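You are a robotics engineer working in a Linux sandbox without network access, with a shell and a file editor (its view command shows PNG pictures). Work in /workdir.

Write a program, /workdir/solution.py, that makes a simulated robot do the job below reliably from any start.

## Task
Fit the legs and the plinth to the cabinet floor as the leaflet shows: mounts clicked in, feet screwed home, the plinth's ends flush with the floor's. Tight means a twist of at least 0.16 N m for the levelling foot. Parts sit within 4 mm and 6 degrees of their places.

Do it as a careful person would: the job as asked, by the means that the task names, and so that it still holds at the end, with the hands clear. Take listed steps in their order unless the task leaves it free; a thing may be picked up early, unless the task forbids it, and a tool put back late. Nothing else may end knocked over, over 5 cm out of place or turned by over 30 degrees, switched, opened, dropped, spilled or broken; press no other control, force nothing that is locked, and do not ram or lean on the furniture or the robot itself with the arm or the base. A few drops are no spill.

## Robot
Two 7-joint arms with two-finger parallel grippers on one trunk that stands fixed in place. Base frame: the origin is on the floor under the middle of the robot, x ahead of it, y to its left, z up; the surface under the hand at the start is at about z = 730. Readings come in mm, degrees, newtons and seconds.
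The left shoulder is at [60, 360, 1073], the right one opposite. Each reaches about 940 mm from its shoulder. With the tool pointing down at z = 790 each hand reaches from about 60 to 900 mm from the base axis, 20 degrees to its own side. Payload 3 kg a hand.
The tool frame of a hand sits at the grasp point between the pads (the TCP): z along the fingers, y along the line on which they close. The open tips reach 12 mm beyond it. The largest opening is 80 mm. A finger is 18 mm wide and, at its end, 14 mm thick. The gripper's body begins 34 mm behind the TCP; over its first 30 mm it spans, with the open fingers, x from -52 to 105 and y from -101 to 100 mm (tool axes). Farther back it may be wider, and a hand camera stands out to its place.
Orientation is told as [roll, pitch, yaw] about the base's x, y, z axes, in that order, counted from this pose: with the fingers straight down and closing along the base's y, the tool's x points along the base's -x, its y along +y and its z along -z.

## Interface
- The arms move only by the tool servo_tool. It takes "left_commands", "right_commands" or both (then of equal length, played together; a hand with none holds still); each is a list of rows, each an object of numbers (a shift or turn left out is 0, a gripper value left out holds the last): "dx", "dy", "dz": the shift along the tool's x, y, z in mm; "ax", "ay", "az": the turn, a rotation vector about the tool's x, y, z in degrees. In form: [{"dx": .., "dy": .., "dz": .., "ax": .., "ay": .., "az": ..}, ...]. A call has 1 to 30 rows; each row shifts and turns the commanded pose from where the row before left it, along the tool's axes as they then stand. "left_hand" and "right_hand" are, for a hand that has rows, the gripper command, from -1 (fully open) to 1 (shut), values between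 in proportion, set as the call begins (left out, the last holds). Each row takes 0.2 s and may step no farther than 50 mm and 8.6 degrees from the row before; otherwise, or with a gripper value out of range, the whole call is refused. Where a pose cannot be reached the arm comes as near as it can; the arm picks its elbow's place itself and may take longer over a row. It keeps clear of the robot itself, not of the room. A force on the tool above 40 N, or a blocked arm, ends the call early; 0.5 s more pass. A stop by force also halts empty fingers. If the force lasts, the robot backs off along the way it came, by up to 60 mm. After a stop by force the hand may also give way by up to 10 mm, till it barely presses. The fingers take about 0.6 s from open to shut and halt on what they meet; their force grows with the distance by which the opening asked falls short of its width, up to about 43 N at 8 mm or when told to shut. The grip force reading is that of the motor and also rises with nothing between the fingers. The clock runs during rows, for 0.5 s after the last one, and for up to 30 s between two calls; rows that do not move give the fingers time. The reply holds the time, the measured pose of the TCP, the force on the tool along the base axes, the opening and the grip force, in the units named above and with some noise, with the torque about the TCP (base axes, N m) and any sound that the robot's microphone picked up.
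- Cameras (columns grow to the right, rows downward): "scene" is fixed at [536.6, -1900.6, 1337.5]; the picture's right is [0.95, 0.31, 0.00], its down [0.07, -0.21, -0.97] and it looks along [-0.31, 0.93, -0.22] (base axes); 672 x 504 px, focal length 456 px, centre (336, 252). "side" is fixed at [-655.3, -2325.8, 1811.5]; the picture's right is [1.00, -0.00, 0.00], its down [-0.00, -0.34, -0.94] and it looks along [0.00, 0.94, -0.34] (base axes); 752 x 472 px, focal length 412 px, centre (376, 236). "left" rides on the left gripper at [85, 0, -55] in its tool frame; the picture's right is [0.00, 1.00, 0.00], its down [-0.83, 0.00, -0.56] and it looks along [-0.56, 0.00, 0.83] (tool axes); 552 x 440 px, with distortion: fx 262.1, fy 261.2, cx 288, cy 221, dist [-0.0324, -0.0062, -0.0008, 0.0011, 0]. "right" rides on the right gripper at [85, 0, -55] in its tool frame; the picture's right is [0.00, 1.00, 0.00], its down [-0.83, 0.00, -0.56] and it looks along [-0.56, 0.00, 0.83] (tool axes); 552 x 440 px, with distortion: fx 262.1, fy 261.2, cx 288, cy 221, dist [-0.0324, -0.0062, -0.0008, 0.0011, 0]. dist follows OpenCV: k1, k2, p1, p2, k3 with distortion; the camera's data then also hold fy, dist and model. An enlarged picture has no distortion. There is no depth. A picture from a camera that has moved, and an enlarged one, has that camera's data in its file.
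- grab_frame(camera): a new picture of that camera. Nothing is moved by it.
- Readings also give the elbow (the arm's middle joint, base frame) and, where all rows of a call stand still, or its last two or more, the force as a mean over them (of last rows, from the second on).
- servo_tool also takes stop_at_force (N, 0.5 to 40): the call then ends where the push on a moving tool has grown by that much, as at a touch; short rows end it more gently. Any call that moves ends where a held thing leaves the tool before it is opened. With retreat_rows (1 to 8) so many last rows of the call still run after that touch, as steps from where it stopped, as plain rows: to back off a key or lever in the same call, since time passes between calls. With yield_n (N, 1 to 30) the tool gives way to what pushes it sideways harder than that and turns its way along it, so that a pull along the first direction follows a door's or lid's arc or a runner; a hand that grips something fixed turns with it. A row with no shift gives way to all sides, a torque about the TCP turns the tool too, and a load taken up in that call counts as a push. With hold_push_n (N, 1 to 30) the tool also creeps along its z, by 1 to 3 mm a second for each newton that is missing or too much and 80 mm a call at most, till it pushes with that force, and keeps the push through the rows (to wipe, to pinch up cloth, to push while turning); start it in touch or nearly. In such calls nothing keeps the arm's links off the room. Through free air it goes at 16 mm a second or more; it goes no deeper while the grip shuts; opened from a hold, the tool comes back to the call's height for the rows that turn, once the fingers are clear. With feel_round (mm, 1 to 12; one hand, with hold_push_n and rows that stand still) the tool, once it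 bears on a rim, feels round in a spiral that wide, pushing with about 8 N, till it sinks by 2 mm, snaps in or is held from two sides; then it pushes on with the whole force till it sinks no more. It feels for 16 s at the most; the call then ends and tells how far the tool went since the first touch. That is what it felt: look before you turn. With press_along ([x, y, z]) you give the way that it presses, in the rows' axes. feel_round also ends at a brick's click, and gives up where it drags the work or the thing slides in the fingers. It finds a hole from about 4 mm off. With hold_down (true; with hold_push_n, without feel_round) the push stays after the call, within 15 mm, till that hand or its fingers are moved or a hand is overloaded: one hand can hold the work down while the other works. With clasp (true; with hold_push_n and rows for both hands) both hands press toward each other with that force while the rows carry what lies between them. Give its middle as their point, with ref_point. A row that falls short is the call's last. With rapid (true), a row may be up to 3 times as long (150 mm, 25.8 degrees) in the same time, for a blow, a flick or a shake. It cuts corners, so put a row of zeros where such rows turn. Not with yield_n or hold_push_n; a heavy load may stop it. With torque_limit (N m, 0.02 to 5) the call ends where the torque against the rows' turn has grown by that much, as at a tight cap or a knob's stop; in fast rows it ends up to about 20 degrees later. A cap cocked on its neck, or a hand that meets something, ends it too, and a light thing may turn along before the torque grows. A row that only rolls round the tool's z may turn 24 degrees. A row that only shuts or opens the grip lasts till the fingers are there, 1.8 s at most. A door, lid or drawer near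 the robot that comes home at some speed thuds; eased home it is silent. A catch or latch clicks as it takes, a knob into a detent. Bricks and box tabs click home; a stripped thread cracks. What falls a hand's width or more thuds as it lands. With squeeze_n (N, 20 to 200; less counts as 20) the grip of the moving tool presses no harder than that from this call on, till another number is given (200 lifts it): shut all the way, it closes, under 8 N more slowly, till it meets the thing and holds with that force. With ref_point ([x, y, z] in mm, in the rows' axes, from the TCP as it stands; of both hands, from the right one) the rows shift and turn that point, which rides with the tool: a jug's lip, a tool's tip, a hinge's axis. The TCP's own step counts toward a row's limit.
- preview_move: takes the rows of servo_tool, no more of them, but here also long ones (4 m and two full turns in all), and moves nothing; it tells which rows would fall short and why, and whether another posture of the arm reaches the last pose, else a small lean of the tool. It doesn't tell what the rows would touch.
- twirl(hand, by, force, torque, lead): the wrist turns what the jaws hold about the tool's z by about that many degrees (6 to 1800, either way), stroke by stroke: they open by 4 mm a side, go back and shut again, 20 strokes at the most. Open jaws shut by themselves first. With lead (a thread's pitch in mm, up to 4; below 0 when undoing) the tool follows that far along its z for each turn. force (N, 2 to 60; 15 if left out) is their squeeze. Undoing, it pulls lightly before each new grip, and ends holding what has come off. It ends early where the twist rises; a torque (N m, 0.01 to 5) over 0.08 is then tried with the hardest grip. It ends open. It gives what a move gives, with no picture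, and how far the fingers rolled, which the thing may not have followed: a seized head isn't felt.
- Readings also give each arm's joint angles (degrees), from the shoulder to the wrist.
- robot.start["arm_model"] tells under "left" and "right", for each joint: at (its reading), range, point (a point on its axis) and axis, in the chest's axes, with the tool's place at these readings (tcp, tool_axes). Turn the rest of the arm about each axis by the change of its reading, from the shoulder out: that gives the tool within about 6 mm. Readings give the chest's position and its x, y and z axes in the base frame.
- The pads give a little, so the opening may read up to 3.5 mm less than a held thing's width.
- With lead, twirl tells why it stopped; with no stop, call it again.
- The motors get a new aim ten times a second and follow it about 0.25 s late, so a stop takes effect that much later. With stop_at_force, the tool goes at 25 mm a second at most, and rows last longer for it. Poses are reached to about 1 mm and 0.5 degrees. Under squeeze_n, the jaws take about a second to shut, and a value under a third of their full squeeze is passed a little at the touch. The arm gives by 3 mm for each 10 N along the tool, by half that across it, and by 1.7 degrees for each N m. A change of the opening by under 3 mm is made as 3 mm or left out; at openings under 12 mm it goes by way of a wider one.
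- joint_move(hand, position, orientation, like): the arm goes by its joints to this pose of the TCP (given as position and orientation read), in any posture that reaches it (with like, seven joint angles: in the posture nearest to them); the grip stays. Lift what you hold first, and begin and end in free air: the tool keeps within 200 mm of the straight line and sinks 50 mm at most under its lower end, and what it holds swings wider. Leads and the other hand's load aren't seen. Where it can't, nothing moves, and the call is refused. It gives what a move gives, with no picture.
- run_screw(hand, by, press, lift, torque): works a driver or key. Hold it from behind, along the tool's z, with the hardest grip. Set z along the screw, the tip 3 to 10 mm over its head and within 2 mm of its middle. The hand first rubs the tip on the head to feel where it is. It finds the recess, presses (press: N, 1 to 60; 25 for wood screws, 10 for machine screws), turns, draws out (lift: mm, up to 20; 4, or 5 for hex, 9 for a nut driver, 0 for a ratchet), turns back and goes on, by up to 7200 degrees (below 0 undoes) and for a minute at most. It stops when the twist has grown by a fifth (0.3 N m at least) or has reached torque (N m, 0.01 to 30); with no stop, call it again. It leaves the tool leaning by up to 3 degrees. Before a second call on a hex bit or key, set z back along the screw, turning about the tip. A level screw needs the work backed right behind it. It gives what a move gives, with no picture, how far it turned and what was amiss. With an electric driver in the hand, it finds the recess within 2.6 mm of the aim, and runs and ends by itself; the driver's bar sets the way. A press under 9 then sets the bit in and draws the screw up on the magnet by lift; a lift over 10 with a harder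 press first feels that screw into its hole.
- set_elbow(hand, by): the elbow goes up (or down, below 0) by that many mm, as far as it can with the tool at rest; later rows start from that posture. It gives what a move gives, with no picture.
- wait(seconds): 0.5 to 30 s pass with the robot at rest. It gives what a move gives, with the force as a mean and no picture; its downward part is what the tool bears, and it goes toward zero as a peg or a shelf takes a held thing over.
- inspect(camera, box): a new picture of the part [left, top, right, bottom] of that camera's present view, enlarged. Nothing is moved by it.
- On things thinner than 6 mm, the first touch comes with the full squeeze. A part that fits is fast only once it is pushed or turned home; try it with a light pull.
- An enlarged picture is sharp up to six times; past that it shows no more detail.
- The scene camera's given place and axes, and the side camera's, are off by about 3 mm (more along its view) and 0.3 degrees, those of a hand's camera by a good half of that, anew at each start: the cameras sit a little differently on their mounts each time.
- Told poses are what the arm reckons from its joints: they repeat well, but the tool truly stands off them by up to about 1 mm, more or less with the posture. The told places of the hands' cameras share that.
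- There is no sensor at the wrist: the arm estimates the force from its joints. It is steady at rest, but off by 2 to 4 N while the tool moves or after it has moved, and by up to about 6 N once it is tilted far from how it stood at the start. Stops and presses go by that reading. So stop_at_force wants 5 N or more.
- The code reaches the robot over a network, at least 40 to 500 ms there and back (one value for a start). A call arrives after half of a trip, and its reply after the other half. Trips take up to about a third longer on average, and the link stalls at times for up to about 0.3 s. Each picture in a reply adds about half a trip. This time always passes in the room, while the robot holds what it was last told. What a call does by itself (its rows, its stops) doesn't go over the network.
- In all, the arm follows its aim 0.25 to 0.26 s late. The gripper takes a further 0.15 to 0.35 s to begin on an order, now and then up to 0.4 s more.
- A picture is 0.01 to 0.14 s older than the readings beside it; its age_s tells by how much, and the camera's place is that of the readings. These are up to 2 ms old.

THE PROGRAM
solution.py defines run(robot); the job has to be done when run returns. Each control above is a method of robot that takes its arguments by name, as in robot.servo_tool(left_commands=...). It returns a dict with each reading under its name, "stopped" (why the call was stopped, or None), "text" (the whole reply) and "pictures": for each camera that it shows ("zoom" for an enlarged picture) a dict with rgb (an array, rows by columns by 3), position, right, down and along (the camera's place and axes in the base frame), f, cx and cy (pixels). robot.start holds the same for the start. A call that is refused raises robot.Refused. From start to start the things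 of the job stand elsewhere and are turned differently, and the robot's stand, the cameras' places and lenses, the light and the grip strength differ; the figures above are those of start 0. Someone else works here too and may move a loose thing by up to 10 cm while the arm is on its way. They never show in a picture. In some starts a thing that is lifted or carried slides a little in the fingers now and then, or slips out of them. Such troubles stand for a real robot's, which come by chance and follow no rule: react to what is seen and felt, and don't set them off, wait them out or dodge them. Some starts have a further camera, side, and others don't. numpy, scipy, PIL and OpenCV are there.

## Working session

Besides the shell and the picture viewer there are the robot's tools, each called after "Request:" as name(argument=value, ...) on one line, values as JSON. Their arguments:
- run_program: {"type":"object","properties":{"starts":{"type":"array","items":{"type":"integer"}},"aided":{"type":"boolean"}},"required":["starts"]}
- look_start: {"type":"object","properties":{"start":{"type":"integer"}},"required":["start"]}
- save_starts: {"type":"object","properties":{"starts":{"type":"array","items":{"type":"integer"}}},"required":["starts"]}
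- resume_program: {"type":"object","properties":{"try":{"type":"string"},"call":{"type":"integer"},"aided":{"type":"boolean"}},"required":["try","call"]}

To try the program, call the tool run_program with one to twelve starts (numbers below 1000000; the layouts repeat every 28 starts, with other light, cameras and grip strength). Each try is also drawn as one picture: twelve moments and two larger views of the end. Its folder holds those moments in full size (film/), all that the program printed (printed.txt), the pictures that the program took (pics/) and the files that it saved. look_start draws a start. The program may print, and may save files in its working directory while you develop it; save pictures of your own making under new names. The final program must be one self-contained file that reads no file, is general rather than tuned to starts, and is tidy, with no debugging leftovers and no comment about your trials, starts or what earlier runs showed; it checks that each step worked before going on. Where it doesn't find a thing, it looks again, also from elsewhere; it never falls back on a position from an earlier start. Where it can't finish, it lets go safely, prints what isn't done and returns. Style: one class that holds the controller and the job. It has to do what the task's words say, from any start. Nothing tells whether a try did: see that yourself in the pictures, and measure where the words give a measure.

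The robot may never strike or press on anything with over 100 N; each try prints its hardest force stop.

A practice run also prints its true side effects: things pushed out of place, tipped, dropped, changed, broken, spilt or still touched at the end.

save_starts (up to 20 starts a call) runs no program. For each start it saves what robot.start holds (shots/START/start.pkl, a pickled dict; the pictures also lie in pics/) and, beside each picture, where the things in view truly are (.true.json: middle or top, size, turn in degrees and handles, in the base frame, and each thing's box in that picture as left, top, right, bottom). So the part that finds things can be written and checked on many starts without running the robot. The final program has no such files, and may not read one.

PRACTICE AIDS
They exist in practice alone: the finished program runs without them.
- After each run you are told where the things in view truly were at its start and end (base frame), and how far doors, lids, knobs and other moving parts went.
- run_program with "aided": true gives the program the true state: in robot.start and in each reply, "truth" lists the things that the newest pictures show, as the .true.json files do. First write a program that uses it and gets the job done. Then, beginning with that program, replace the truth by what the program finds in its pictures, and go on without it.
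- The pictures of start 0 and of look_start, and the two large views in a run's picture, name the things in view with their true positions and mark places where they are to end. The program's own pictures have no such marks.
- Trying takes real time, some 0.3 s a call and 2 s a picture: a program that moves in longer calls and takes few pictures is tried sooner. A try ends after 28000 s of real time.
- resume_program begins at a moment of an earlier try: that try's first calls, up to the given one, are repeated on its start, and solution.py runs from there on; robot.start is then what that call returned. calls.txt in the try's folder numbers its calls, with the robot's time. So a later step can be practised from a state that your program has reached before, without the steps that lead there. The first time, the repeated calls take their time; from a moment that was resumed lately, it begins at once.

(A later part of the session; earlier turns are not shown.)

Request:
run_program(starts=[71,72,73,74,75,76,77,78,79,80,81,82], aided=false)

```text
start 71: the program ran to its end; ended at 1500 s after 646 calls; force stops 0; side effects: none; picture: runs/065_start71/film.png
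truly, at the start (base frame, mm): cabinet leg middle [848.0, -23.0, 769.0], turned 100.0 degrees; cabinet leg middle [861.0, -323.0, 769.0], turned 137.0 degrees; cabinet leg middle [838.0, -251.0, 769.0], turned -143.0 degrees; cabinet leg middle [775.0, -134.0, 769.0], turned 83.0 degrees; plinth clip middle [496.0, 449.0, 747.0], turned 32.0 degrees; plinth clip middle [439.0, 134.0, 747.0], turned 76.0 degrees; plinth board middle [767.0, 58.0, 778.0], turned -101.0 degrees; leg mount middle [402.0, 285.0, 747.0], turned 83.0 degrees; levelling foot middle [410.0, -137.0, 744.0], turned -63.0 degrees; leg mount middle [570.0, 248.0, 749.0], turned 99.0 degrees; levelling foot middle [571.0, -352.0, 744.0], turned 52.0 degrees; leg mount middle [716.0, 475.0, 747.0], turned -3.0 degrees; levelling foot middle [581.0, -185.0, 751.0], turned -90.0 degrees; leg mount middle [622.0, 477.0, 747.0], turned -127.0 degrees; levelling foot middle [388.0, -41.0, 744.0], turned -1.0 degrees; mount board middle [661.0, 335.0, 739.0], turned -90.0 degrees
truly, at the end (base frame, mm): cabinet leg middle [641.0, 162.0, 798.0], turned 92.0 degrees; cabinet leg middle [546.0, -62.0, 798.0], turned -89.0 degrees; cabinet leg middle [546.0, 162.0, 798.0], turned -2.0 degrees; cabinet leg middle [641.0, -62.0, 798.0], turned 91.0 degrees; plinth clip middle [533.0, 162.0, 776.0], turned -90.0 degrees; plinth clip middle [533.0, -62.0, 776.0], turned -90.0 degrees; plinth board middle [509.0, 49.0, 804.0], turned -90.0 degrees; leg mount middle [547.0, 162.0, 763.0], turned 90.0 degrees; levelling foot middle [641.0, 162.0, 838.0], turned -58.0 degrees; leg mount middle [546.0, -62.0, 763.0], turned 90.0 degrees; levelling foot middle [546.0, -62.0, 838.0], turned 53.0 degrees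; leg mount middle [642.0, 162.0, 763.0], turned -89.0 degrees; levelling foot middle [546.0, 162.0, 838.0], turned -87.0 degrees; leg mount middle [641.0, -62.0, 763.0], turned -90.0 degrees; levelling foot middle [641.0, -62.0, 838.0], turned 10.0 degrees; cabinet floor middle [587.0, 50.0, 747.0], turned -90.0 degrees
Done.

start 72: the program ran to its end; ended at 1587 s after 690 calls; force stops 0; side effects: none; picture: runs/065_start72/film.png
truly, at the start (base frame, mm): cabinet leg middle [428.0, -246.0, 769.0], turned -33.0 degrees; cabinet leg middle [684.0, -276.0, 769.0], turned 95.0 degrees; cabinet leg middle [858.0, 71.0, 769.0], turned 82.0 degrees; cabinet leg middle [784.0, -255.0, 769.0], turned 86.0 degrees; plinth clip middle [510.0, 537.0, 747.0], turned 139.0 degrees; plinth clip middle [709.0, 583.0, 747.0], turned -39.0 degrees; plinth board middle [726.0, 180.0, 778.0], turned -83.0 degrees; levelling foot middle [469.0, -172.0, 746.0], turned 169.0 degrees; leg mount middle [440.0, 297.0, 747.0], turned 101.0 degrees; levelling foot middle [375.0, 177.0, 744.0], turned 145.0 degrees; leg mount middle [703.0, 479.0, 754.0], turned -90.0 degrees; levelling foot middle [894.0, -110.0, 744.0], turned -60.0 degrees; leg mount middle [479.0, 414.0, 747.0], turned -70.0 degrees; levelling foot middle [540.0, -281.0, 744.0], turned -38.0 degrees; cabinet floor middle [586.0, 150.0, 747.0], turned -90.0 degrees; leg board middle [621.0, -110.0, 740.0], turned -87.0 degrees
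truly, at the end (base frame, mm): cabinet leg middle [547.0, 262.0, 798.0], turned -179.0 degrees; cabinet leg middle [546.0, 38.0, 798.0], turned 88.0 degrees; cabinet leg middle [642.0, 262.0, 798.0], turned -178.0 degrees; cabinet leg middle [642.0, 38.0, 798.0], turned -180.0 degrees; plinth clip middle [533.0, 38.0, 776.0], turned -90.0 degrees; plinth clip middle [533.0, 262.0, 776.0], turned -90.0 degrees; plinth board middle [509.0, 151.0, 804.0], turned -90.0 degrees; levelling foot middle [547.0, 262.0, 838.0], turned -99.0 degrees; leg mount middle [642.0, 262.0, 763.0], turned 90.0 degrees; levelling foot middle [642.0, 262.0, 838.0], turned 154.0 degrees; leg mount middle [547.0, 38.0, 763.0], turned -90.0 degrees; levelling foot middle [642.0, 38.0, 838.0], turned 85.0 degrees; leg mount middle [642.0, 38.0, 763.0], turned -90.0 degrees; levelling foot middle [546.0, 38.0, 838.0], turned -16.0 degrees; cabinet floor middle [587.0, 150.0, 747.0], turned -90.0 degrees; leg board middle [621.0, -110.0, 740.0], turned -87.0 degrees
Setback: the hand met something: stopped in row 10 (right hand): the held thing left the tool; the commanded pose is now the measured one.
Done.

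start 73: the program ran to its end; ended at 1589 s after 734 calls; force stops 0; side effects: none; picture: runs/065_start73/film.png
truly, at the start (base frame, mm): cabinet leg middle [789.0, -120.0, 769.0], turned -94.0 degrees; cabinet leg middle [616.0, -368.0, 769.0], turned 144.0 degrees; cabinet leg middle [371.0, -110.0, 769.0], turned -94.0 degrees; cabinet leg middle [886.0, -163.0, 769.0], turned 16.0 degrees; plinth clip middle [298.0, 325.0, 747.0], turned 37.0 degrees; plinth clip middle [445.0, 223.0, 747.0], turned -98.0 degrees; plinth board middle [746.0, 57.0, 778.0], turned -90.0 degrees; leg mount middle [650.0, 499.0, 747.0], turned -92.0 degrees; levelling foot middle [424.0, 103.0, 744.0], turned 56.0 degrees; leg mount middle [625.0, 278.0, 754.0], turned -91.0 degrees; levelling foot middle [787.0, -355.0, 744.0], turned -71.0 degrees; leg mount middle [711.0, 364.0, 754.0], turned -91.0 degrees; levelling foot middle [866.0, 105.0, 744.0], turned -32.0 degrees; leg mount middle [387.0, 356.0, 747.0], turned -92.0 degrees; levelling foot middle [825.0, -271.0, 744.0], turned -161.0 degrees; mount board middle [668.0, 321.0, 739.0], turned -91.0 degrees
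truly, at the end (base frame, mm): cabinet leg middle [546.0, -62.0, 798.0], turned 2.0 degrees; cabinet leg middle [642.0, 162.0, 798.0], turned -180.0 degrees; cabinet leg middle [546.0, 162.0, 798.0], turned 0.0 degrees; cabinet leg middle [642.0, -62.0, 798.0], turned -92.0 degrees; plinth clip middle [533.0, 162.0, 776.0], turned -90.0 degrees; plinth clip middle [533.0, -62.0, 776.0], turned -90.0 degrees; plinth board middle [509.0, 50.0, 804.0], turned -90.0 degrees; leg mount middle [641.0, -62.0, 763.0], turned -90.0 degrees; levelling foot middle [642.0, -62.0, 838.0], turned 44.0 degrees; leg mount middle [546.0, -62.0, 763.0], turned -90.0 degrees; levelling foot middle [642.0, 162.0, 838.0], turned -48.0 degrees; leg mount middle [641.0, 162.0, 763.0], turned -90.0 degrees; levelling foot middle [546.0, 162.0, 838.0], turned -36.0 degrees; leg mount middle [546.0, 162.0, 763.0], turned -90.0 degrees; levelling foot middle [546.0, -62.0, 838.0], turned -119.0 degrees; cabinet floor middle [586.0, 50.0, 747.0], turned -90.0 degrees
Setback: a mount isn't where it was.
Done.

start 74: the program ran to its end; ended at 1683 s after 715 calls; force stops 0; side effects: none; picture: runs/065_start74/film.png
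truly, at the start (base frame, mm): cabinet leg middle [726.0, -369.0, 769.0], turned -90.0 degrees; cabinet leg middle [804.0, -118.0, 769.0], turned 90.0 degrees; cabinet leg middle [852.0, 108.0, 769.0], turned 18.0 degrees; cabinet leg middle [855.0, -95.0, 769.0], turned 84.0 degrees; plinth clip middle [451.0, 164.0, 747.0], turned -45.0 degrees; plinth clip middle [481.0, 355.0, 747.0], turned 16.0 degrees; plinth board middle [782.0, 65.0, 778.0], turned -96.0 degrees; leg mount middle [561.0, 375.0, 747.0], turned -96.0 degrees; levelling foot middle [384.0, -93.0, 744.0], turned 180.0 degrees; leg mount middle [678.0, 287.0, 754.0], turned -94.0 degrees; levelling foot middle [862.0, -200.0, 744.0], turned 175.0 degrees; leg mount middle [451.0, 260.0, 747.0], turned -24.0 degrees; levelling foot middle [449.0, -11.0, 744.0], turned -134.0 degrees; leg mount middle [713.0, 481.0, 747.0], turned 76.0 degrees; levelling foot middle [565.0, -368.0, 744.0], turned 33.0 degrees; cabinet floor middle [636.0, 50.0, 747.0], turned -90.0 degrees
truly, at the end (base frame, mm): cabinet leg middle [691.0, -63.0, 798.0], turned 1.0 degrees; cabinet leg middle [596.0, -62.0, 798.0], turned -179.0 degrees; cabinet leg middle [597.0, 161.0, 798.0], turned -89.0 degrees; cabinet leg middle [692.0, 161.0, 798.0], turned 90.0 degrees; plinth clip middle [583.0, 162.0, 776.0], turned -89.0 degrees; plinth clip middle [583.0, -62.0, 776.0], turned -90.0 degrees; plinth board middle [559.0, 48.0, 804.0], turned -90.0 degrees; leg mount middle [692.0, 162.0, 763.0], turned -90.0 degrees; levelling foot middle [692.0, 161.0, 838.0], turned -169.0 degrees; leg mount middle [597.0, 162.0, 762.0], turned -89.0 degrees; levelling foot middle [597.0, 161.0, 838.0], turned -88.0 degrees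; leg mount middle [596.0, -62.0, 763.0], turned -90.0 degrees; levelling foot middle [691.0, -63.0, 838.0], turned -127.0 degrees; leg mount middle [691.0, -62.0, 763.0], turned -90.0 degrees; levelling foot middle [596.0, -62.0, 838.0], turned 80.0 degrees; electric cross screwdriver middle [641.0, 714.0, 889.0], turned 0.0 degrees
Setback: the hand has no room to put the mount in place.
Setback: the hand has no room to put the mount in place.
Done.

start 75: the program ran to its end; ended at 1414 s after 658 calls; force stops 0; side effects: none; picture: runs/065_start75/film.png
truly, at the start (base frame, mm): cabinet leg middle [762.0, -457.0, 769.0], turned -37.0 degrees; cabinet leg middle [834.0, -228.0, 769.0], turned 154.0 degrees; cabinet leg middle [682.0, -467.0, 769.0], turned 89.0 degrees; cabinet leg middle [929.0, -307.0, 769.0], turned 162.0 degrees; plinth clip middle [594.0, 296.0, 747.0], turned -177.0 degrees; plinth clip middle [485.0, 113.0, 747.0], turned 90.0 degrees; plinth board middle [838.0, -35.0, 778.0], turned -81.0 degrees; leg mount middle [599.0, 186.0, 747.0], turned 16.0 degrees; levelling foot middle [464.0, -235.0, 744.0], turned 168.0 degrees; leg mount middle [439.0, 4.0, 747.0], turned 1.0 degrees; levelling foot middle [526.0, -452.0, 744.0], turned 65.0 degrees; leg mount middle [575.0, 420.0, 747.0], turned -43.0 degrees; levelling foot middle [821.0, -387.0, 744.0], turned -15.0 degrees; leg mount middle [773.0, 187.0, 754.0], turned -83.0 degrees; levelling foot middle [463.0, -111.0, 744.0], turned -105.0 degrees; cabinet floor middle [636.0, -50.0, 747.0], turned -90.0 degrees
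truly, at the end (base frame, mm): cabinet leg middle [692.0, -162.0, 798.0], turned 2.0 degrees; cabinet leg middle [596.0, 62.0, 798.0], turned 178.0 degrees; cabinet leg middle [691.0, 62.0, 798.0], turned -179.0 degrees; cabinet leg middle [596.0, -162.0, 798.0], turned -88.0 degrees; plinth clip middle [583.0, 62.0, 776.0], turned -90.0 degrees; plinth clip middle [583.0, -162.0, 776.0], turned -90.0 degrees; plinth board middle [559.0, -52.0, 804.0], turned -90.0 degrees; leg mount middle [691.0, 62.0, 763.0], turned 91.0 degrees; levelling foot middle [692.0, -162.0, 838.0], turned -180.0 degrees; leg mount middle [691.0, -162.0, 763.0], turned -90.0 degrees; levelling foot middle [596.0, 62.0, 838.0], turned 82.0 degrees; leg mount middle [596.0, -162.0, 763.0], turned -89.0 degrees; levelling foot middle [596.0, -162.0, 838.0], turned 4.0 degrees; levelling foot middle [691.0, 62.0, 838.0], turned -111.0 degrees; cabinet floor middle [636.0, -50.0, 747.0], turned -90.0 degrees; leg board middle [661.0, -325.0, 740.0], turned -90.0 degrees
truly, parts that move: way bar (green end pushed in: it drives in; red: o slides from -5 (shut) to 5 (open) mm: 5 at the start, 5 to 5 on the way, 5 at the end
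Setback: the fingers met something on the way to a clip.
Setback: the foot isn't between the fingers.
Done.

start 76: the program ran to its end; ended at 1497 s after 658 calls; force stops 0; side effects: none; picture: runs/065_start76/film.png
truly, at the start (base frame, mm): cabinet leg middle [904.0, -201.0, 769.0], turned -90.0 degrees; cabinet leg middle [842.0, -41.0, 769.0], turned 73.0 degrees; cabinet leg middle [779.0, -184.0, 769.0], turned -37.0 degrees; cabinet leg middle [423.0, -252.0, 769.0], turned -112.0 degrees; plinth clip middle [495.0, 289.0, 747.0], turned -149.0 degrees; plinth clip middle [519.0, 196.0, 747.0], turned 169.0 degrees; plinth board middle [718.0, -56.0, 778.0], turned -89.0 degrees; leg mount middle [615.0, 414.0, 747.0], turned 27.0 degrees; levelling foot middle [454.0, -178.0, 744.0], turned 106.0 degrees; leg mount middle [390.0, -81.0, 747.0], turned 23.0 degrees; levelling foot middle [597.0, -493.0, 744.0], turned 48.0 degrees; leg mount middle [433.0, 148.0, 747.0], turned -25.0 degrees; levelling foot middle [825.0, -332.0, 744.0], turned 83.0 degrees; leg mount middle [824.0, 32.0, 747.0], turned 88.0 degrees; levelling foot middle [501.0, -431.0, 746.0], turned -3.0 degrees; cabinet floor middle [586.0, -50.0, 747.0], turned -90.0 degrees
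truly, at the end (base frame, mm): cabinet leg middle [641.0, 62.0, 798.0], turned 92.0 degrees; cabinet leg middle [546.0, 62.0, 798.0], turned 1.0 degrees; cabinet leg middle [642.0, -162.0, 798.0], turned 1.0 degrees; cabinet leg middle [547.0, -162.0, 798.0], turned -1.0 degrees; plinth clip middle [532.0, -162.0, 776.0], turned -90.0 degrees; plinth clip middle [533.0, 62.0, 776.0], turned -90.0 degrees; plinth board middle [509.0, -50.0, 804.0], turned -90.0 degrees; leg mount middle [641.0, 62.0, 763.0], turned 90.0 degrees; levelling foot middle [641.0, 62.0, 838.0], turned 120.0 degrees; leg mount middle [546.0, -162.0, 763.0], turned 90.0 degrees; levelling foot middle [642.0, -162.0, 838.0], turned 97.0 degrees; leg mount middle [546.0, 62.0, 763.0], turned -90.0 degrees; levelling foot middle [547.0, -162.0, 838.0], turned 107.0 degrees; leg mount middle [641.0, -162.0, 763.0], turned -90.0 degrees; levelling foot middle [546.0, 62.0, 838.0], turned 153.0 degrees; cabinet floor middle [586.0, -50.0, 747.0], turned -90.0 degrees
Setback: the hand met something: stopped in row 5 (right hand): the held thing left the tool; the commanded pose is now the measured one.
Done.

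start 77: the program ran to its end; ended at 1448 s after 558 calls; force stops 0; side effects: none; picture: runs/065_start77/film.png
truly, at the start (base frame, mm): cabinet leg middle [831.0, -275.0, 769.0], turned -26.0 degrees; cabinet leg middle [811.0, -213.0, 769.0], turned -92.0 degrees; cabinet leg middle [822.0, -126.0, 769.0], turned 31.0 degrees; cabinet leg middle [782.0, -360.0, 769.0], turned 137.0 degrees; plinth clip middle [519.0, 303.0, 747.0], turned 163.0 degrees; plinth clip middle [411.0, 312.0, 747.0], turned 153.0 degrees; plinth board middle [723.0, -7.0, 778.0], turned -92.0 degrees; leg mount middle [396.0, 30.0, 747.0], turned 172.0 degrees; levelling foot middle [378.0, -301.0, 744.0], turned -24.0 degrees; leg mount middle [353.0, 207.0, 747.0], turned -72.0 degrees; levelling foot middle [563.0, -373.0, 746.0], turned 9.0 degrees; leg mount middle [656.0, 439.0, 747.0], turned 117.0 degrees; levelling foot middle [616.0, -456.0, 744.0], turned -146.0 degrees; leg mount middle [858.0, 5.0, 747.0], turned -173.0 degrees; levelling foot middle [350.0, -153.0, 744.0], turned -59.0 degrees; cabinet floor middle [586.0, 0.0, 747.0], turned -90.0 degrees
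truly, at the end (base frame, mm): cabinet leg middle [546.0, -112.0, 798.0], turned 1.0 degrees; cabinet leg middle [641.0, -112.0, 798.0], turned -89.0 degrees; cabinet leg middle [546.0, 112.0, 798.0], turned 90.0 degrees; cabinet leg middle [642.0, 112.0, 798.0], turned -178.0 degrees; plinth clip middle [533.0, -112.0, 776.0], turned -90.0 degrees; plinth clip middle [533.0, 112.0, 776.0], turned -90.0 degrees; plinth board middle [509.0, 1.0, 804.0], turned -90.0 degrees; leg mount middle [641.0, -112.0, 763.0], turned 90.0 degrees; levelling foot middle [546.0, -112.0, 838.0], turned -14.0 degrees; leg mount middle [546.0, 112.0, 763.0], turned -90.0 degrees; levelling foot middle [546.0, 112.0, 838.0], turned 174.0 degrees; leg mount middle [546.0, -112.0, 763.0], turned 90.0 degrees; levelling foot middle [641.0, -112.0, 838.0], turned -104.0 degrees; leg mount middle [641.0, 112.0, 763.0], turned -89.0 degrees; levelling foot middle [642.0, 112.0, 838.0], turned -53.0 degrees; cabinet floor middle [586.0, 0.0, 747.0], turned -90.0 degrees
Done.

start 78: the program ran to its end; ended at 1540 s after 699 calls; force stops 0; side effects: none; picture: runs/065_start78/film.png
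truly, at the start (base frame, mm): cabinet leg middle [602.0, -468.0, 769.0], turned -154.0 degrees; cabinet leg middle [690.0, -439.0, 769.0], turned 149.0 degrees; cabinet leg middle [859.0, 27.0, 769.0], turned 126.0 degrees; cabinet leg middle [773.0, -417.0, 769.0], turned 5.0 degrees; plinth clip middle [386.0, 53.0, 747.0], turned -4.0 degrees; plinth clip middle [487.0, -90.0, 747.0], turned -78.0 degrees; plinth board middle [772.0, -65.0, 778.0], turned -92.0 degrees; leg mount middle [515.0, 272.0, 747.0], turned -1.0 degrees; levelling foot middle [468.0, -314.0, 744.0], turned 94.0 degrees; leg mount middle [627.0, 382.0, 747.0], turned -48.0 degrees; levelling foot middle [509.0, -421.0, 746.0], turned 56.0 degrees; leg mount middle [734.0, 428.0, 747.0], turned -27.0 degrees; levelling foot middle [872.0, -134.0, 744.0], turned -130.0 degrees; leg mount middle [585.0, 181.0, 747.0], turned -128.0 degrees; levelling foot middle [839.0, -284.0, 744.0], turned 88.0 degrees; leg board middle [661.0, -325.0, 740.0], turned -90.0 degrees
truly, at the end (base frame, mm): cabinet leg middle [691.0, -163.0, 798.0], turned -90.0 degrees; cabinet leg middle [596.0, -162.0, 798.0], turned -179.0 degrees; cabinet leg middle [596.0, 62.0, 798.0], turned 92.0 degrees; cabinet leg middle [691.0, 62.0, 798.0], turned 90.0 degrees; plinth clip middle [583.0, -162.0, 776.0], turned -90.0 degrees; plinth clip middle [583.0, 62.0, 776.0], turned -90.0 degrees; plinth board middle [559.0, -50.0, 804.0], turned -90.0 degrees; leg mount middle [691.0, 62.0, 763.0], turned 90.0 degrees; levelling foot middle [691.0, -163.0, 838.0], turned 97.0 degrees; levelling foot middle [691.0, 62.0, 838.0], turned 117.0 degrees; leg mount middle [596.0, -162.0, 763.0], turned -90.0 degrees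; levelling foot middle [596.0, -162.0, 838.0], turned -64.0 degrees; leg mount middle [691.0, -162.0, 763.0], turned 90.0 degrees; levelling foot middle [596.0, 62.0, 838.0], turned 141.0 degrees; cabinet floor middle [636.0, -50.0, 747.0], turned -90.0 degrees
truly, parts that move: way bar (green end pushed in: it drives in; red: o slides from -5 (shut) to 5 (open) mm: 5 at the start, 5 to 5 on the way, 5 at the end
Setback: a leg isn't where it was.
Done.

start 79: the program ran to its end; ended at 1524 s after 648 calls; force stops 0; side effects: none; picture: runs/065_start79/film.png
truly, at the start (base frame, mm): cabinet leg middle [798.0, -194.0, 769.0], turned 5.0 degrees; cabinet leg middle [784.0, -362.0, 769.0], turned 9.0 degrees; cabinet leg middle [843.0, -131.0, 769.0], turned -177.0 degrees; cabinet leg middle [882.0, -39.0, 769.0], turned -104.0 degrees; plinth clip middle [410.0, 323.0, 747.0], turned 136.0 degrees; plinth clip middle [486.0, 230.0, 747.0], turned 2.0 degrees; plinth board middle [762.0, 22.0, 778.0], turned -92.0 degrees; leg mount middle [505.0, 433.0, 747.0], turned 74.0 degrees; levelling foot middle [446.0, -117.0, 744.0], turned -56.0 degrees; leg mount middle [387.0, -30.0, 747.0], turned 59.0 degrees; levelling foot middle [455.0, -412.0, 744.0], turned 49.0 degrees; leg mount middle [587.0, 458.0, 747.0], turned 10.0 degrees; levelling foot middle [584.0, -379.0, 744.0], turned 119.0 degrees; leg mount middle [690.0, 443.0, 747.0], turned -104.0 degrees; levelling foot middle [402.0, -219.0, 744.0], turned -9.0 degrees; leg board middle [611.0, -275.0, 740.0], turned -90.0 degrees
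truly, at the end (base frame, mm): cabinet leg middle [642.0, 112.0, 798.0], turned 91.0 degrees; cabinet leg middle [547.0, -112.0, 798.0], turned 91.0 degrees; cabinet leg middle [547.0, 112.0, 798.0], turned -89.0 degrees; cabinet leg middle [642.0, -112.0, 798.0], turned -89.0 degrees; plinth clip middle [533.0, 112.0, 776.0], turned -90.0 degrees; plinth clip middle [533.0, -112.0, 776.0], turned -90.0 degrees; plinth board middle [510.0, -2.0, 804.0], turned -90.0 degrees; leg mount middle [642.0, 112.0, 763.0], turned 90.0 degrees; levelling foot middle [547.0, -112.0, 838.0], turned -53.0 degrees; leg mount middle [641.0, -112.0, 763.0], turned -90.0 degrees; levelling foot middle [642.0, 112.0, 838.0], turned 123.0 degrees; leg mount middle [547.0, 112.0, 762.0], turned 91.0 degrees; levelling foot middle [642.0, -112.0, 838.0], turned 121.0 degrees; leg mount middle [546.0, -112.0, 763.0], turned -90.0 degrees; levelling foot middle [547.0, 112.0, 838.0], turned 6.0 degrees; electric cross screwdriver middle [591.0, 664.0, 889.0], turned 0.0 degrees
Setback: the hand met something: stopped in row 5 (right hand): the held thing left the tool; the commanded pose is now the measured one.
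Done.

start 80: the program ran to its end; ended at 1369 s after 634 calls; force stops 0; side effects: none; picture: runs/065_start80/film.png
truly, at the start (base frame, mm): cabinet leg middle [806.0, -304.0, 769.0], turned 19.0 degrees; cabinet leg middle [841.0, -182.0, 769.0], turned -129.0 degrees; cabinet leg middle [871.0, 13.0, 769.0], turned -108.0 degrees; cabinet leg middle [713.0, -367.0, 769.0], turned 111.0 degrees; plinth clip middle [406.0, 476.0, 747.0], turned -24.0 degrees; plinth clip middle [528.0, 297.0, 747.0], turned 10.0 degrees; plinth board middle [736.0, 33.0, 778.0], turned -98.0 degrees; leg mount middle [867.0, 96.0, 747.0], turned -79.0 degrees; levelling foot middle [587.0, -407.0, 744.0], turned 168.0 degrees; leg mount middle [404.0, 255.0, 747.0], turned 117.0 degrees; levelling foot middle [443.0, 52.0, 744.0], turned 133.0 degrees; leg mount middle [644.0, 503.0, 747.0], turned -123.0 degrees; levelling foot middle [408.0, -105.0, 744.0], turned 10.0 degrees; leg mount middle [713.0, 267.0, 754.0], turned -96.0 degrees; levelling foot middle [408.0, -182.0, 744.0], turned -162.0 degrees; leg board middle [611.0, -225.0, 740.0], turned -90.0 degrees
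truly, at the end (base frame, mm): cabinet leg middle [642.0, -62.0, 798.0], turned 91.0 degrees; cabinet leg middle [546.0, 162.0, 798.0], turned -2.0 degrees; cabinet leg middle [546.0, -62.0, 798.0], turned -88.0 degrees; cabinet leg middle [642.0, 162.0, 798.0], turned -179.0 degrees; plinth clip middle [533.0, 162.0, 776.0], turned -90.0 degrees; plinth clip middle [533.0, -62.0, 776.0], turned -90.0 degrees; plinth board middle [509.0, 51.0, 804.0], turned -90.0 degrees; leg mount middle [547.0, 162.0, 763.0], turned 90.0 degrees; levelling foot middle [546.0, -62.0, 838.0], turned -141.0 degrees; leg mount middle [546.0, -62.0, 763.0], turned 90.0 degrees; levelling foot middle [642.0, -62.0, 838.0], turned 1.0 degrees; leg mount middle [641.0, -62.0, 763.0], turned -90.0 degrees; levelling foot middle [642.0, 162.0, 838.0], turned 12.0 degrees; leg mount middle [642.0, 162.0, 763.0], turned -90.0 degrees; levelling foot middle [546.0, 162.0, 838.0], turned -139.0 degrees; cabinet floor middle [587.0, 50.0, 747.0], turned -90.0 degrees
truly, parts that move: way bar (green end pushed in: it drives in; red: o slides from -5 (shut) to 5 (open) mm: 5 at the start, 5 to 5 on the way, 5 at the end; electric cross screwdriver shaft turns from 0 (shut) to 360 (open) degrees: 0 at the start, 0 to 0 on the way, 0 at the end
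Setback: the hand has no room to put the mount in place.
Done.

start 81: the program ran to its end; ended at 1733 s after 798 calls; force stops 0; side effects: none; picture: runs/065_start81/film.png
truly, at the start (base frame, mm): cabinet leg middle [905.0, -324.0, 769.0], turned -49.0 degrees; cabinet leg middle [336.0, -301.0, 769.0], turned 24.0 degrees; cabinet leg middle [603.0, -571.0, 769.0], turned 165.0 degrees; cabinet leg middle [374.0, -166.0, 769.0], turned 176.0 degrees; plinth clip middle [594.0, 274.0, 747.0], turned 46.0 degrees; plinth clip middle [373.0, 118.0, 747.0], turned 108.0 degrees; plinth board middle [741.0, -159.0, 778.0], turned -87.0 degrees; leg mount middle [483.0, 63.0, 747.0], turned 176.0 degrees; levelling foot middle [612.0, -510.0, 746.0], turned 32.0 degrees; leg mount middle [721.0, 277.0, 747.0], turned 136.0 degrees; levelling foot middle [842.0, -397.0, 744.0], turned -112.0 degrees; leg mount middle [845.0, -125.0, 747.0], turned -166.0 degrees; levelling foot middle [399.0, -91.0, 744.0], turned 30.0 degrees; leg mount middle [704.0, 58.0, 754.0], turned 97.0 degrees; levelling foot middle [488.0, -591.0, 744.0], turned 31.0 degrees; mount board middle [661.0, 135.0, 739.0], turned -90.0 degrees
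truly, at the end (base frame, mm): cabinet leg middle [546.0, -38.0, 798.0], turned 91.0 degrees; cabinet leg middle [546.0, -262.0, 798.0], turned 1.0 degrees; cabinet leg middle [641.0, -262.0, 798.0], turned -89.0 degrees; cabinet leg middle [642.0, -38.0, 798.0], turned -180.0 degrees; plinth clip middle [533.0, -38.0, 776.0], turned -90.0 degrees; plinth clip middle [533.0, -262.0, 776.0], turned -90.0 degrees; plinth board middle [509.0, -150.0, 805.0], turned -90.0 degrees; leg mount middle [641.0, -262.0, 763.0], turned 90.0 degrees; levelling foot middle [546.0, -262.0, 838.0], turned 127.0 degrees; leg mount middle [546.0, -262.0, 763.0], turned 90.0 degrees; levelling foot middle [546.0, -38.0, 838.0], turned -59.0 degrees; leg mount middle [641.0, -38.0, 763.0], turned 90.0 degrees; levelling foot middle [642.0, -38.0, 838.0], turned 35.0 degrees; leg mount middle [546.0, -38.0, 763.0], turned 90.0 degrees; levelling foot middle [641.0, -262.0, 838.0], turned 83.0 degrees; cabinet floor middle [586.0, -150.0, 747.0], turned -90.0 degrees
Setback: the hand met something: stopped in row 5 (right hand): the held thing left the tool; the commanded pose is now the measured one.
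Setback: the plinth didn't go into its clips.
Done.

start 82: the program ran to its end; ended at 1544 s after 731 calls; force stops 0; side effects: none; picture: runs/065_start82/film.png
truly, at the start (base frame, mm): cabinet leg middle [614.0, -130.0, 769.0], turned -91.0 degrees; cabinet leg middle [543.0, -128.0, 769.0], turned 172.0 degrees; cabinet leg middle [905.0, -85.0, 769.0], turned 98.0 degrees; cabinet leg middle [377.0, -348.0, 769.0], turned -165.0 degrees; plinth clip middle [524.0, 340.0, 747.0], turned -164.0 degrees; plinth clip middle [444.0, 354.0, 747.0], turned -2.0 degrees; plinth board middle [736.0, 48.0, 778.0], turned -92.0 degrees; leg mount middle [467.0, 456.0, 747.0], turned 39.0 degrees; levelling foot middle [419.0, -105.0, 744.0], turned -133.0 degrees; leg mount middle [423.0, 225.0, 747.0], turned -74.0 degrees; levelling foot middle [478.0, -356.0, 744.0], turned 36.0 degrees; leg mount middle [670.0, 503.0, 747.0], turned 162.0 degrees; levelling foot middle [838.0, -4.0, 744.0], turned -12.0 degrees; leg mount middle [715.0, 276.0, 754.0], turned -81.0 degrees; levelling foot middle [804.0, -335.0, 744.0], turned 180.0 degrees; mount board middle [667.0, 312.0, 739.0], turned -81.0 degrees
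truly, at the end (base frame, mm): cabinet leg middle [641.0, -63.0, 798.0], turned -90.0 degrees; cabinet leg middle [642.0, 161.0, 798.0], turned -178.0 degrees; cabinet leg middle [547.0, 161.0, 798.0], turned 2.0 degrees; cabinet leg middle [546.0, -62.0, 798.0], turned -88.0 degrees; plinth clip middle [533.0, 162.0, 776.0], turned -90.0 degrees; plinth clip middle [533.0, -63.0, 776.0], turned -90.0 degrees; plinth board middle [509.0, 48.0, 804.0], turned -90.0 degrees; leg mount middle [546.0, -62.0, 763.0], turned -90.0 degrees; levelling foot middle [546.0, -62.0, 838.0], turned -122.0 degrees; leg mount middle [642.0, 161.0, 763.0], turned 90.0 degrees; levelling foot middle [641.0, -63.0, 838.0], turned 30.0 degrees; leg mount middle [547.0, 162.0, 763.0], turned 90.0 degrees; levelling foot middle [547.0, 161.0, 838.0], turned 163.0 degrees; leg mount middle [641.0, -63.0, 763.0], turned -90.0 degrees; levelling foot middle [642.0, 161.0, 838.0], turned -140.0 degrees; cabinet floor middle [587.0, 50.0, 747.0], turned -90.0 degrees
Done.
```

```bash
cd /workdir && cmp solution.py dev_bak_063/solution_063.py && echo same
grep -n "DBG\|open(\|pickle\|truth\|import os\|np.load\|imread\|imwrite" solution.py; echo "--- classes"; grep -n "^class \|^def run" solution.py; echo "--- longest line"; awk '{ if (length($0)>m) m=length($0) } END {print m}' solution.py
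echo "--- comments"; grep -n "#" solution.py | cut -c1-140
echo "--- printed"; for d in runs/063_start* runs/065_start*; do echo "$d: $(grep -c 'left the tool' $d/printed.txt) slips; $(tail -1 $d/printed.txt | cut -c1-120)"; done; ls runs/065_start81 runs/065_start81/film; cat runs/063_start59/printed.txt | cut -c1-200
```

```text
same
--- classes
935:class Fitter:
2197:def run(robot):
--- longest line
120
--- comments
18:# ---------------------------------------------------------------- poses
77:# ---------------------------------------------------------------- shapes
155:# ---------------------------------------------------------------- pictures
319:# ---------------------------------------------------------------- the things and the hand
353:# The share of a thing's edges that a close picture has to confirm for it to count as seen, and as seen for sure.
357:# How each thing may lie: its turn from upright, the yaw after which it looks the same, the steps to try and a weight.
418:# ---------------------------------------------------------------- finding things
725:# ---------------------------------------------------------------- room for the hand
729:# Where a part may be gripped firmly enough to fit it: a point, the closing line (None: any across its axis), the
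730:# width and a cost.
738:# Where else it may be gripped only to move it.
750:# The leans at which a part may be let go on the table; from most of them it tips over into a more upright rest.
913:# ---------------------------------------------------------------- the job
919:# How each part is fitted: what it goes on, how high over that its home is and in which yaws, how far above home it
920:# meets the rim and how far below the rim it counts as in, the push that it needs and how far the tool may slant.
927:# How many degrees each part may be turned in the fingers, about the tool's axes.
930:PATIENCE = 2000  # seconds without a further part fitted, after which the job is given up
931:STIFFNESS = 2.4  # N for each mm that the arm's aim lies under a tool that bears on something
932:SPREAD = 0.11  # mm that the tool gives away from the shoulder for each N that it presses down with
951:    # ------------------------------------------------------------ moving the working hand
1153:    # ------------------------------------------------------------ looking
1411:    # ------------------------------------------------------------ planning
1523:    # ------------------------------------------------------------ handling parts
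1704:    # ------------------------------------------------------------ fitting
2009:    # ------------------------------------------------------------ the plinth
2151:    # ------------------------------------------------------------ the whole job
--- printed
runs/063_start58: 0 slips; Done.
runs/063_start59: 4 slips; Not done: leg, foot, foot, foot, foot, plinth
runs/063_start60: 0 slips; Done.
runs/063_start61: 2 slips; Done.
runs/063_start62: 0 slips; Done.
runs/063_start63: 0 slips; Done.
runs/063_start64: 0 slips; Done.
runs/063_start65: 0 slips; Done.
runs/063_start66: 1 slips; Done.
runs/063_start67: 0 slips; Done.
runs/063_start68: 0 slips; Done.
runs/063_start69: 1 slips; Done.
runs/065_start71: 0 slips; Done.
runs/065_start72: 1 slips; Done.
runs/065_start73: 0 slips; Done.
runs/065_start74: 0 slips; Done.
runs/065_start75: 0 slips; Done.
runs/065_start76: 1 slips; Done.
runs/065_start77: 0 slips; Done.
runs/065_start78: 0 slips; Done.
runs/065_start79: 1 slips; Done.
runs/065_start80: 0 slips; Done.
runs/065_start81: 1 slips; Done.
runs/065_start82: 0 slips; Done.
runs/065_start81:
calls.txt
film
film.png
pics
printed.txt
solution.py

runs/065_start81/film:
00_0s.png
01_41s.png
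02_123s.png
03_192s.png
04_270s.png
05_371s.png
06_569s.png
07_784s.png
08_1016s.png
09_1225s.png
10_1522s.png
11_1733s.png
Setback: the hand met something: stopped in row 7 (right hand): the held thing left the tool; the commanded pose is now the measured one.
Setback: the hand met something: stopped in row 3 (right hand): the held thing left the tool; the commanded pose is now the measured one.
Setback: the hand has no room to put the mount in place.
Setback: the hand met something: stopped in row 8 (right hand): the held thing left the tool; the commanded pose is now the measured one.
Setback: the hand met something: stopped in row 10 (right hand): the held thing left the tool; the commanded pose is now the measured one.
Setback: no leg was seen.
Setback: no leg was seen.
Setback: no leg was seen.
Setback: no leg was seen.
Setback: no leg was seen.
Setback: no leg was seen.
Setback: no leg was seen.
Setback: no leg was seen.
Not done: leg, foot, foot, foot, foot, plinth
```

View /workdir/runs/065_start81/film.png

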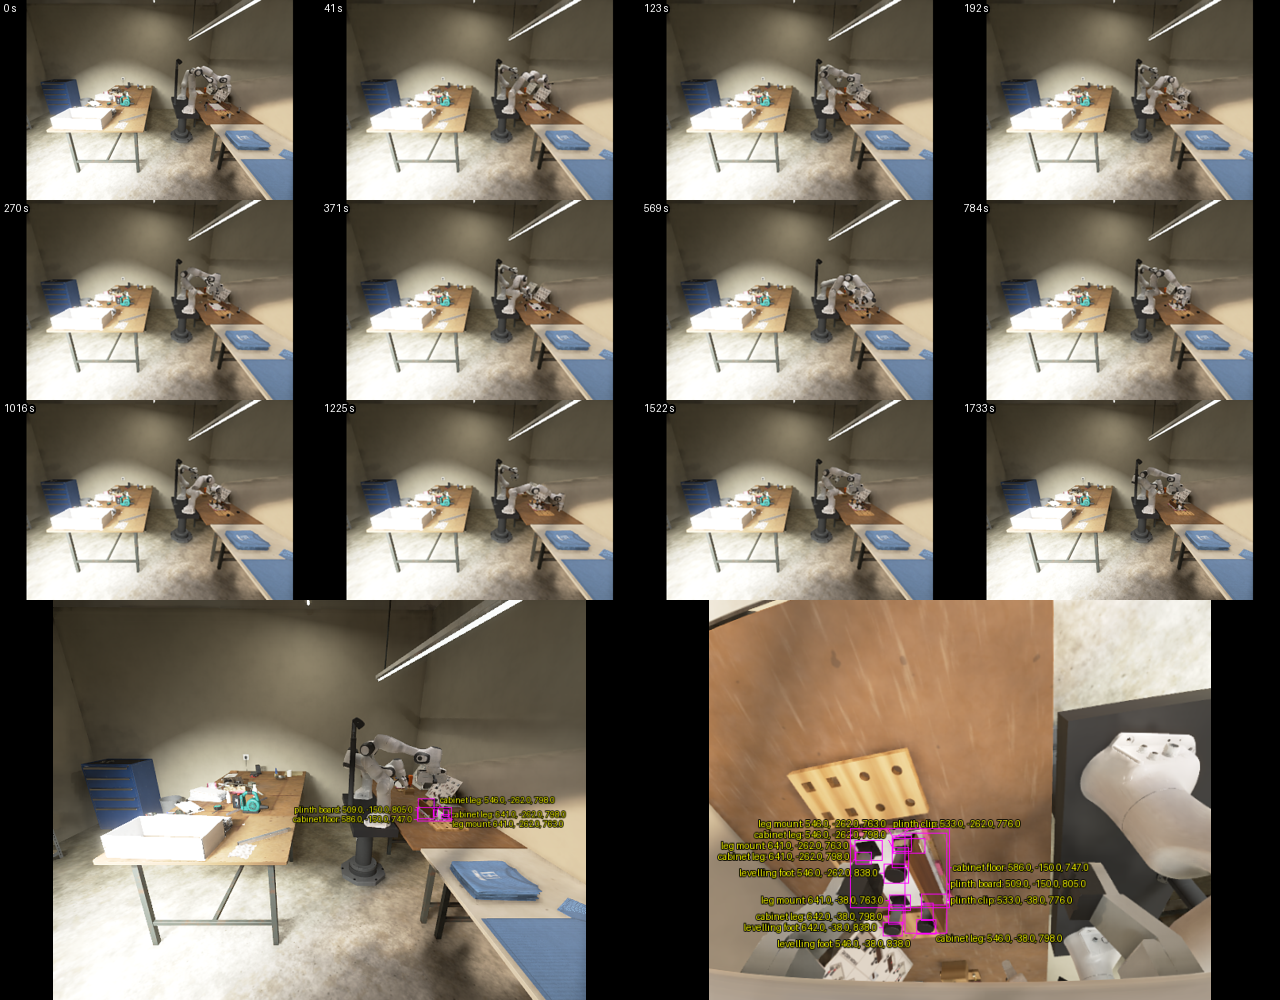

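```bash
cd /workdir && grep -n -B8 -A14 "twirl" solution.py | sed -n 1,70p; grep -i twirl runs/065_start81/calls.txt | cut -c1-260 | head -12; cmp solution.py runs/065_start81/solution.py && echo "solution.py is the file that ran"
```

```text
1882-                raise RuntimeError("a foot doesn't stand on its leg")
1883-            seen.append(at[:2, 3])
1884-        self.hover(tool_pose([*np.mean(seen, 0), disc[2]], yaw), 0.3)
1885-
1886-    def screw_home(self):
1887-        """Screws in the foot that stands between the fingers; True if it has come tight."""
1888-        self.centre_on_foot()
1889-        for _ in range(5):
1890:            stopped = self.command("twirl", hand=self.hand, by=720, force=10, torque=FOOT_TWIST, lead=FOOT_PITCH)
1891-            self.aim[self.hand] = self.tool()
1892-            if stopped:
1893-                return "torque" in stopped
1894-        return False
1895-
1896-    def drive(self, seat):
1897-        """Pushes or screws the held part home, and with it the mount under it, and lets go."""
1898-        held, stack = self.held, self.fitted[seat]
1899-        held.stack, stack[held.kind] = stack, held
1900-        mount = stack["mount"]
1901-        push = FITS[held.kind if mount.fast else "mount"].push
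1902-        if self.force()[2] < 10:
1903-            self.bear_down(push)
1904-        self.press(push, 10)
456 876.9 s twirl
457 915.5 s twirl
490 1016.2 s twirl
491 1053.8 s twirl
528 1164.0 s twirl
529 1201.8 s twirl
559 1300.2 s twirl
560 1338.9 s twirl
solution.py is the file that ran
```

```bash
cd /workdir && grep -n "FOOT_TWIST" solution.py; sed -n 1904,1935p solution.py
```

```text
929:FOOT_TWIST, FOOT_PITCH = 0.25, 3
1890:            stopped = self.command("twirl", hand=self.hand, by=720, force=10, torque=FOOT_TWIST, lead=FOOT_PITCH)
        self.press(push, 10)
        if not mount.fast and "snap" not in self.sounds:
            self.press(push, 2, 3)
        mount.fast = mount.fast or "snap" in self.sounds or held is not mount or held.tries > 0
        if not held.fast and held.kind == "foot":
            self.ease()
            held.fast = self.screw_home()
        held.tries += 1
        self.release()

    def secure(self, seat):
        """Looks whether the newest part on a seat sits right. One that is high or not fast is driven home again."""
        stack = self.fitted[seat]
        thing = list(stack.values())[-1]
        kind, tool = thing.kind, thing.pose @ inverse(thing.grip)
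        if kind == "foot":
            near = thing.hand == self.hand and apart(tool[:3, 3], self.tool()[:3, 3]) < 10
            tool = tool_pose(apply(thing.pose, 8 * Z), yaw_and_tilt(self.tool() if near else tool)[0])
        for height, slack in ((65, [1, 1, 2, 1, 1, 7]), (95, [4, 4, 4, 3, 3, 7])):
            self.travel(thing.hand, shifted(tool, height * Z), 80 if height > 65 else thing.width + 10)
            view = self.look(middle(thing), 115)
            view.blockers += placed(other for other in [self.floor] + self.assembly() if other is not thing)
            at, score = best_fit([view], kind, [shifted(thing.pose, dz * Z) for dz in (0, 7, 14, 21)], slack)
            if score > SURE[kind] - 0.1:
                break
        if score < SEEN[kind] or (kind == "mount" and apart(at[:3, 3], thing.pose[:3, 3]) > 5):
            del stack[kind]
            for other in list(stack.values())[-1:]:
                other.seen = False
            raise RuntimeError(f"a {kind} isn't in its seat")
        high = max(at[2, 3] - thing.pose[2, 3], 0)
        thing.seen = high < min(1.5 + thing.tries, 5)
```

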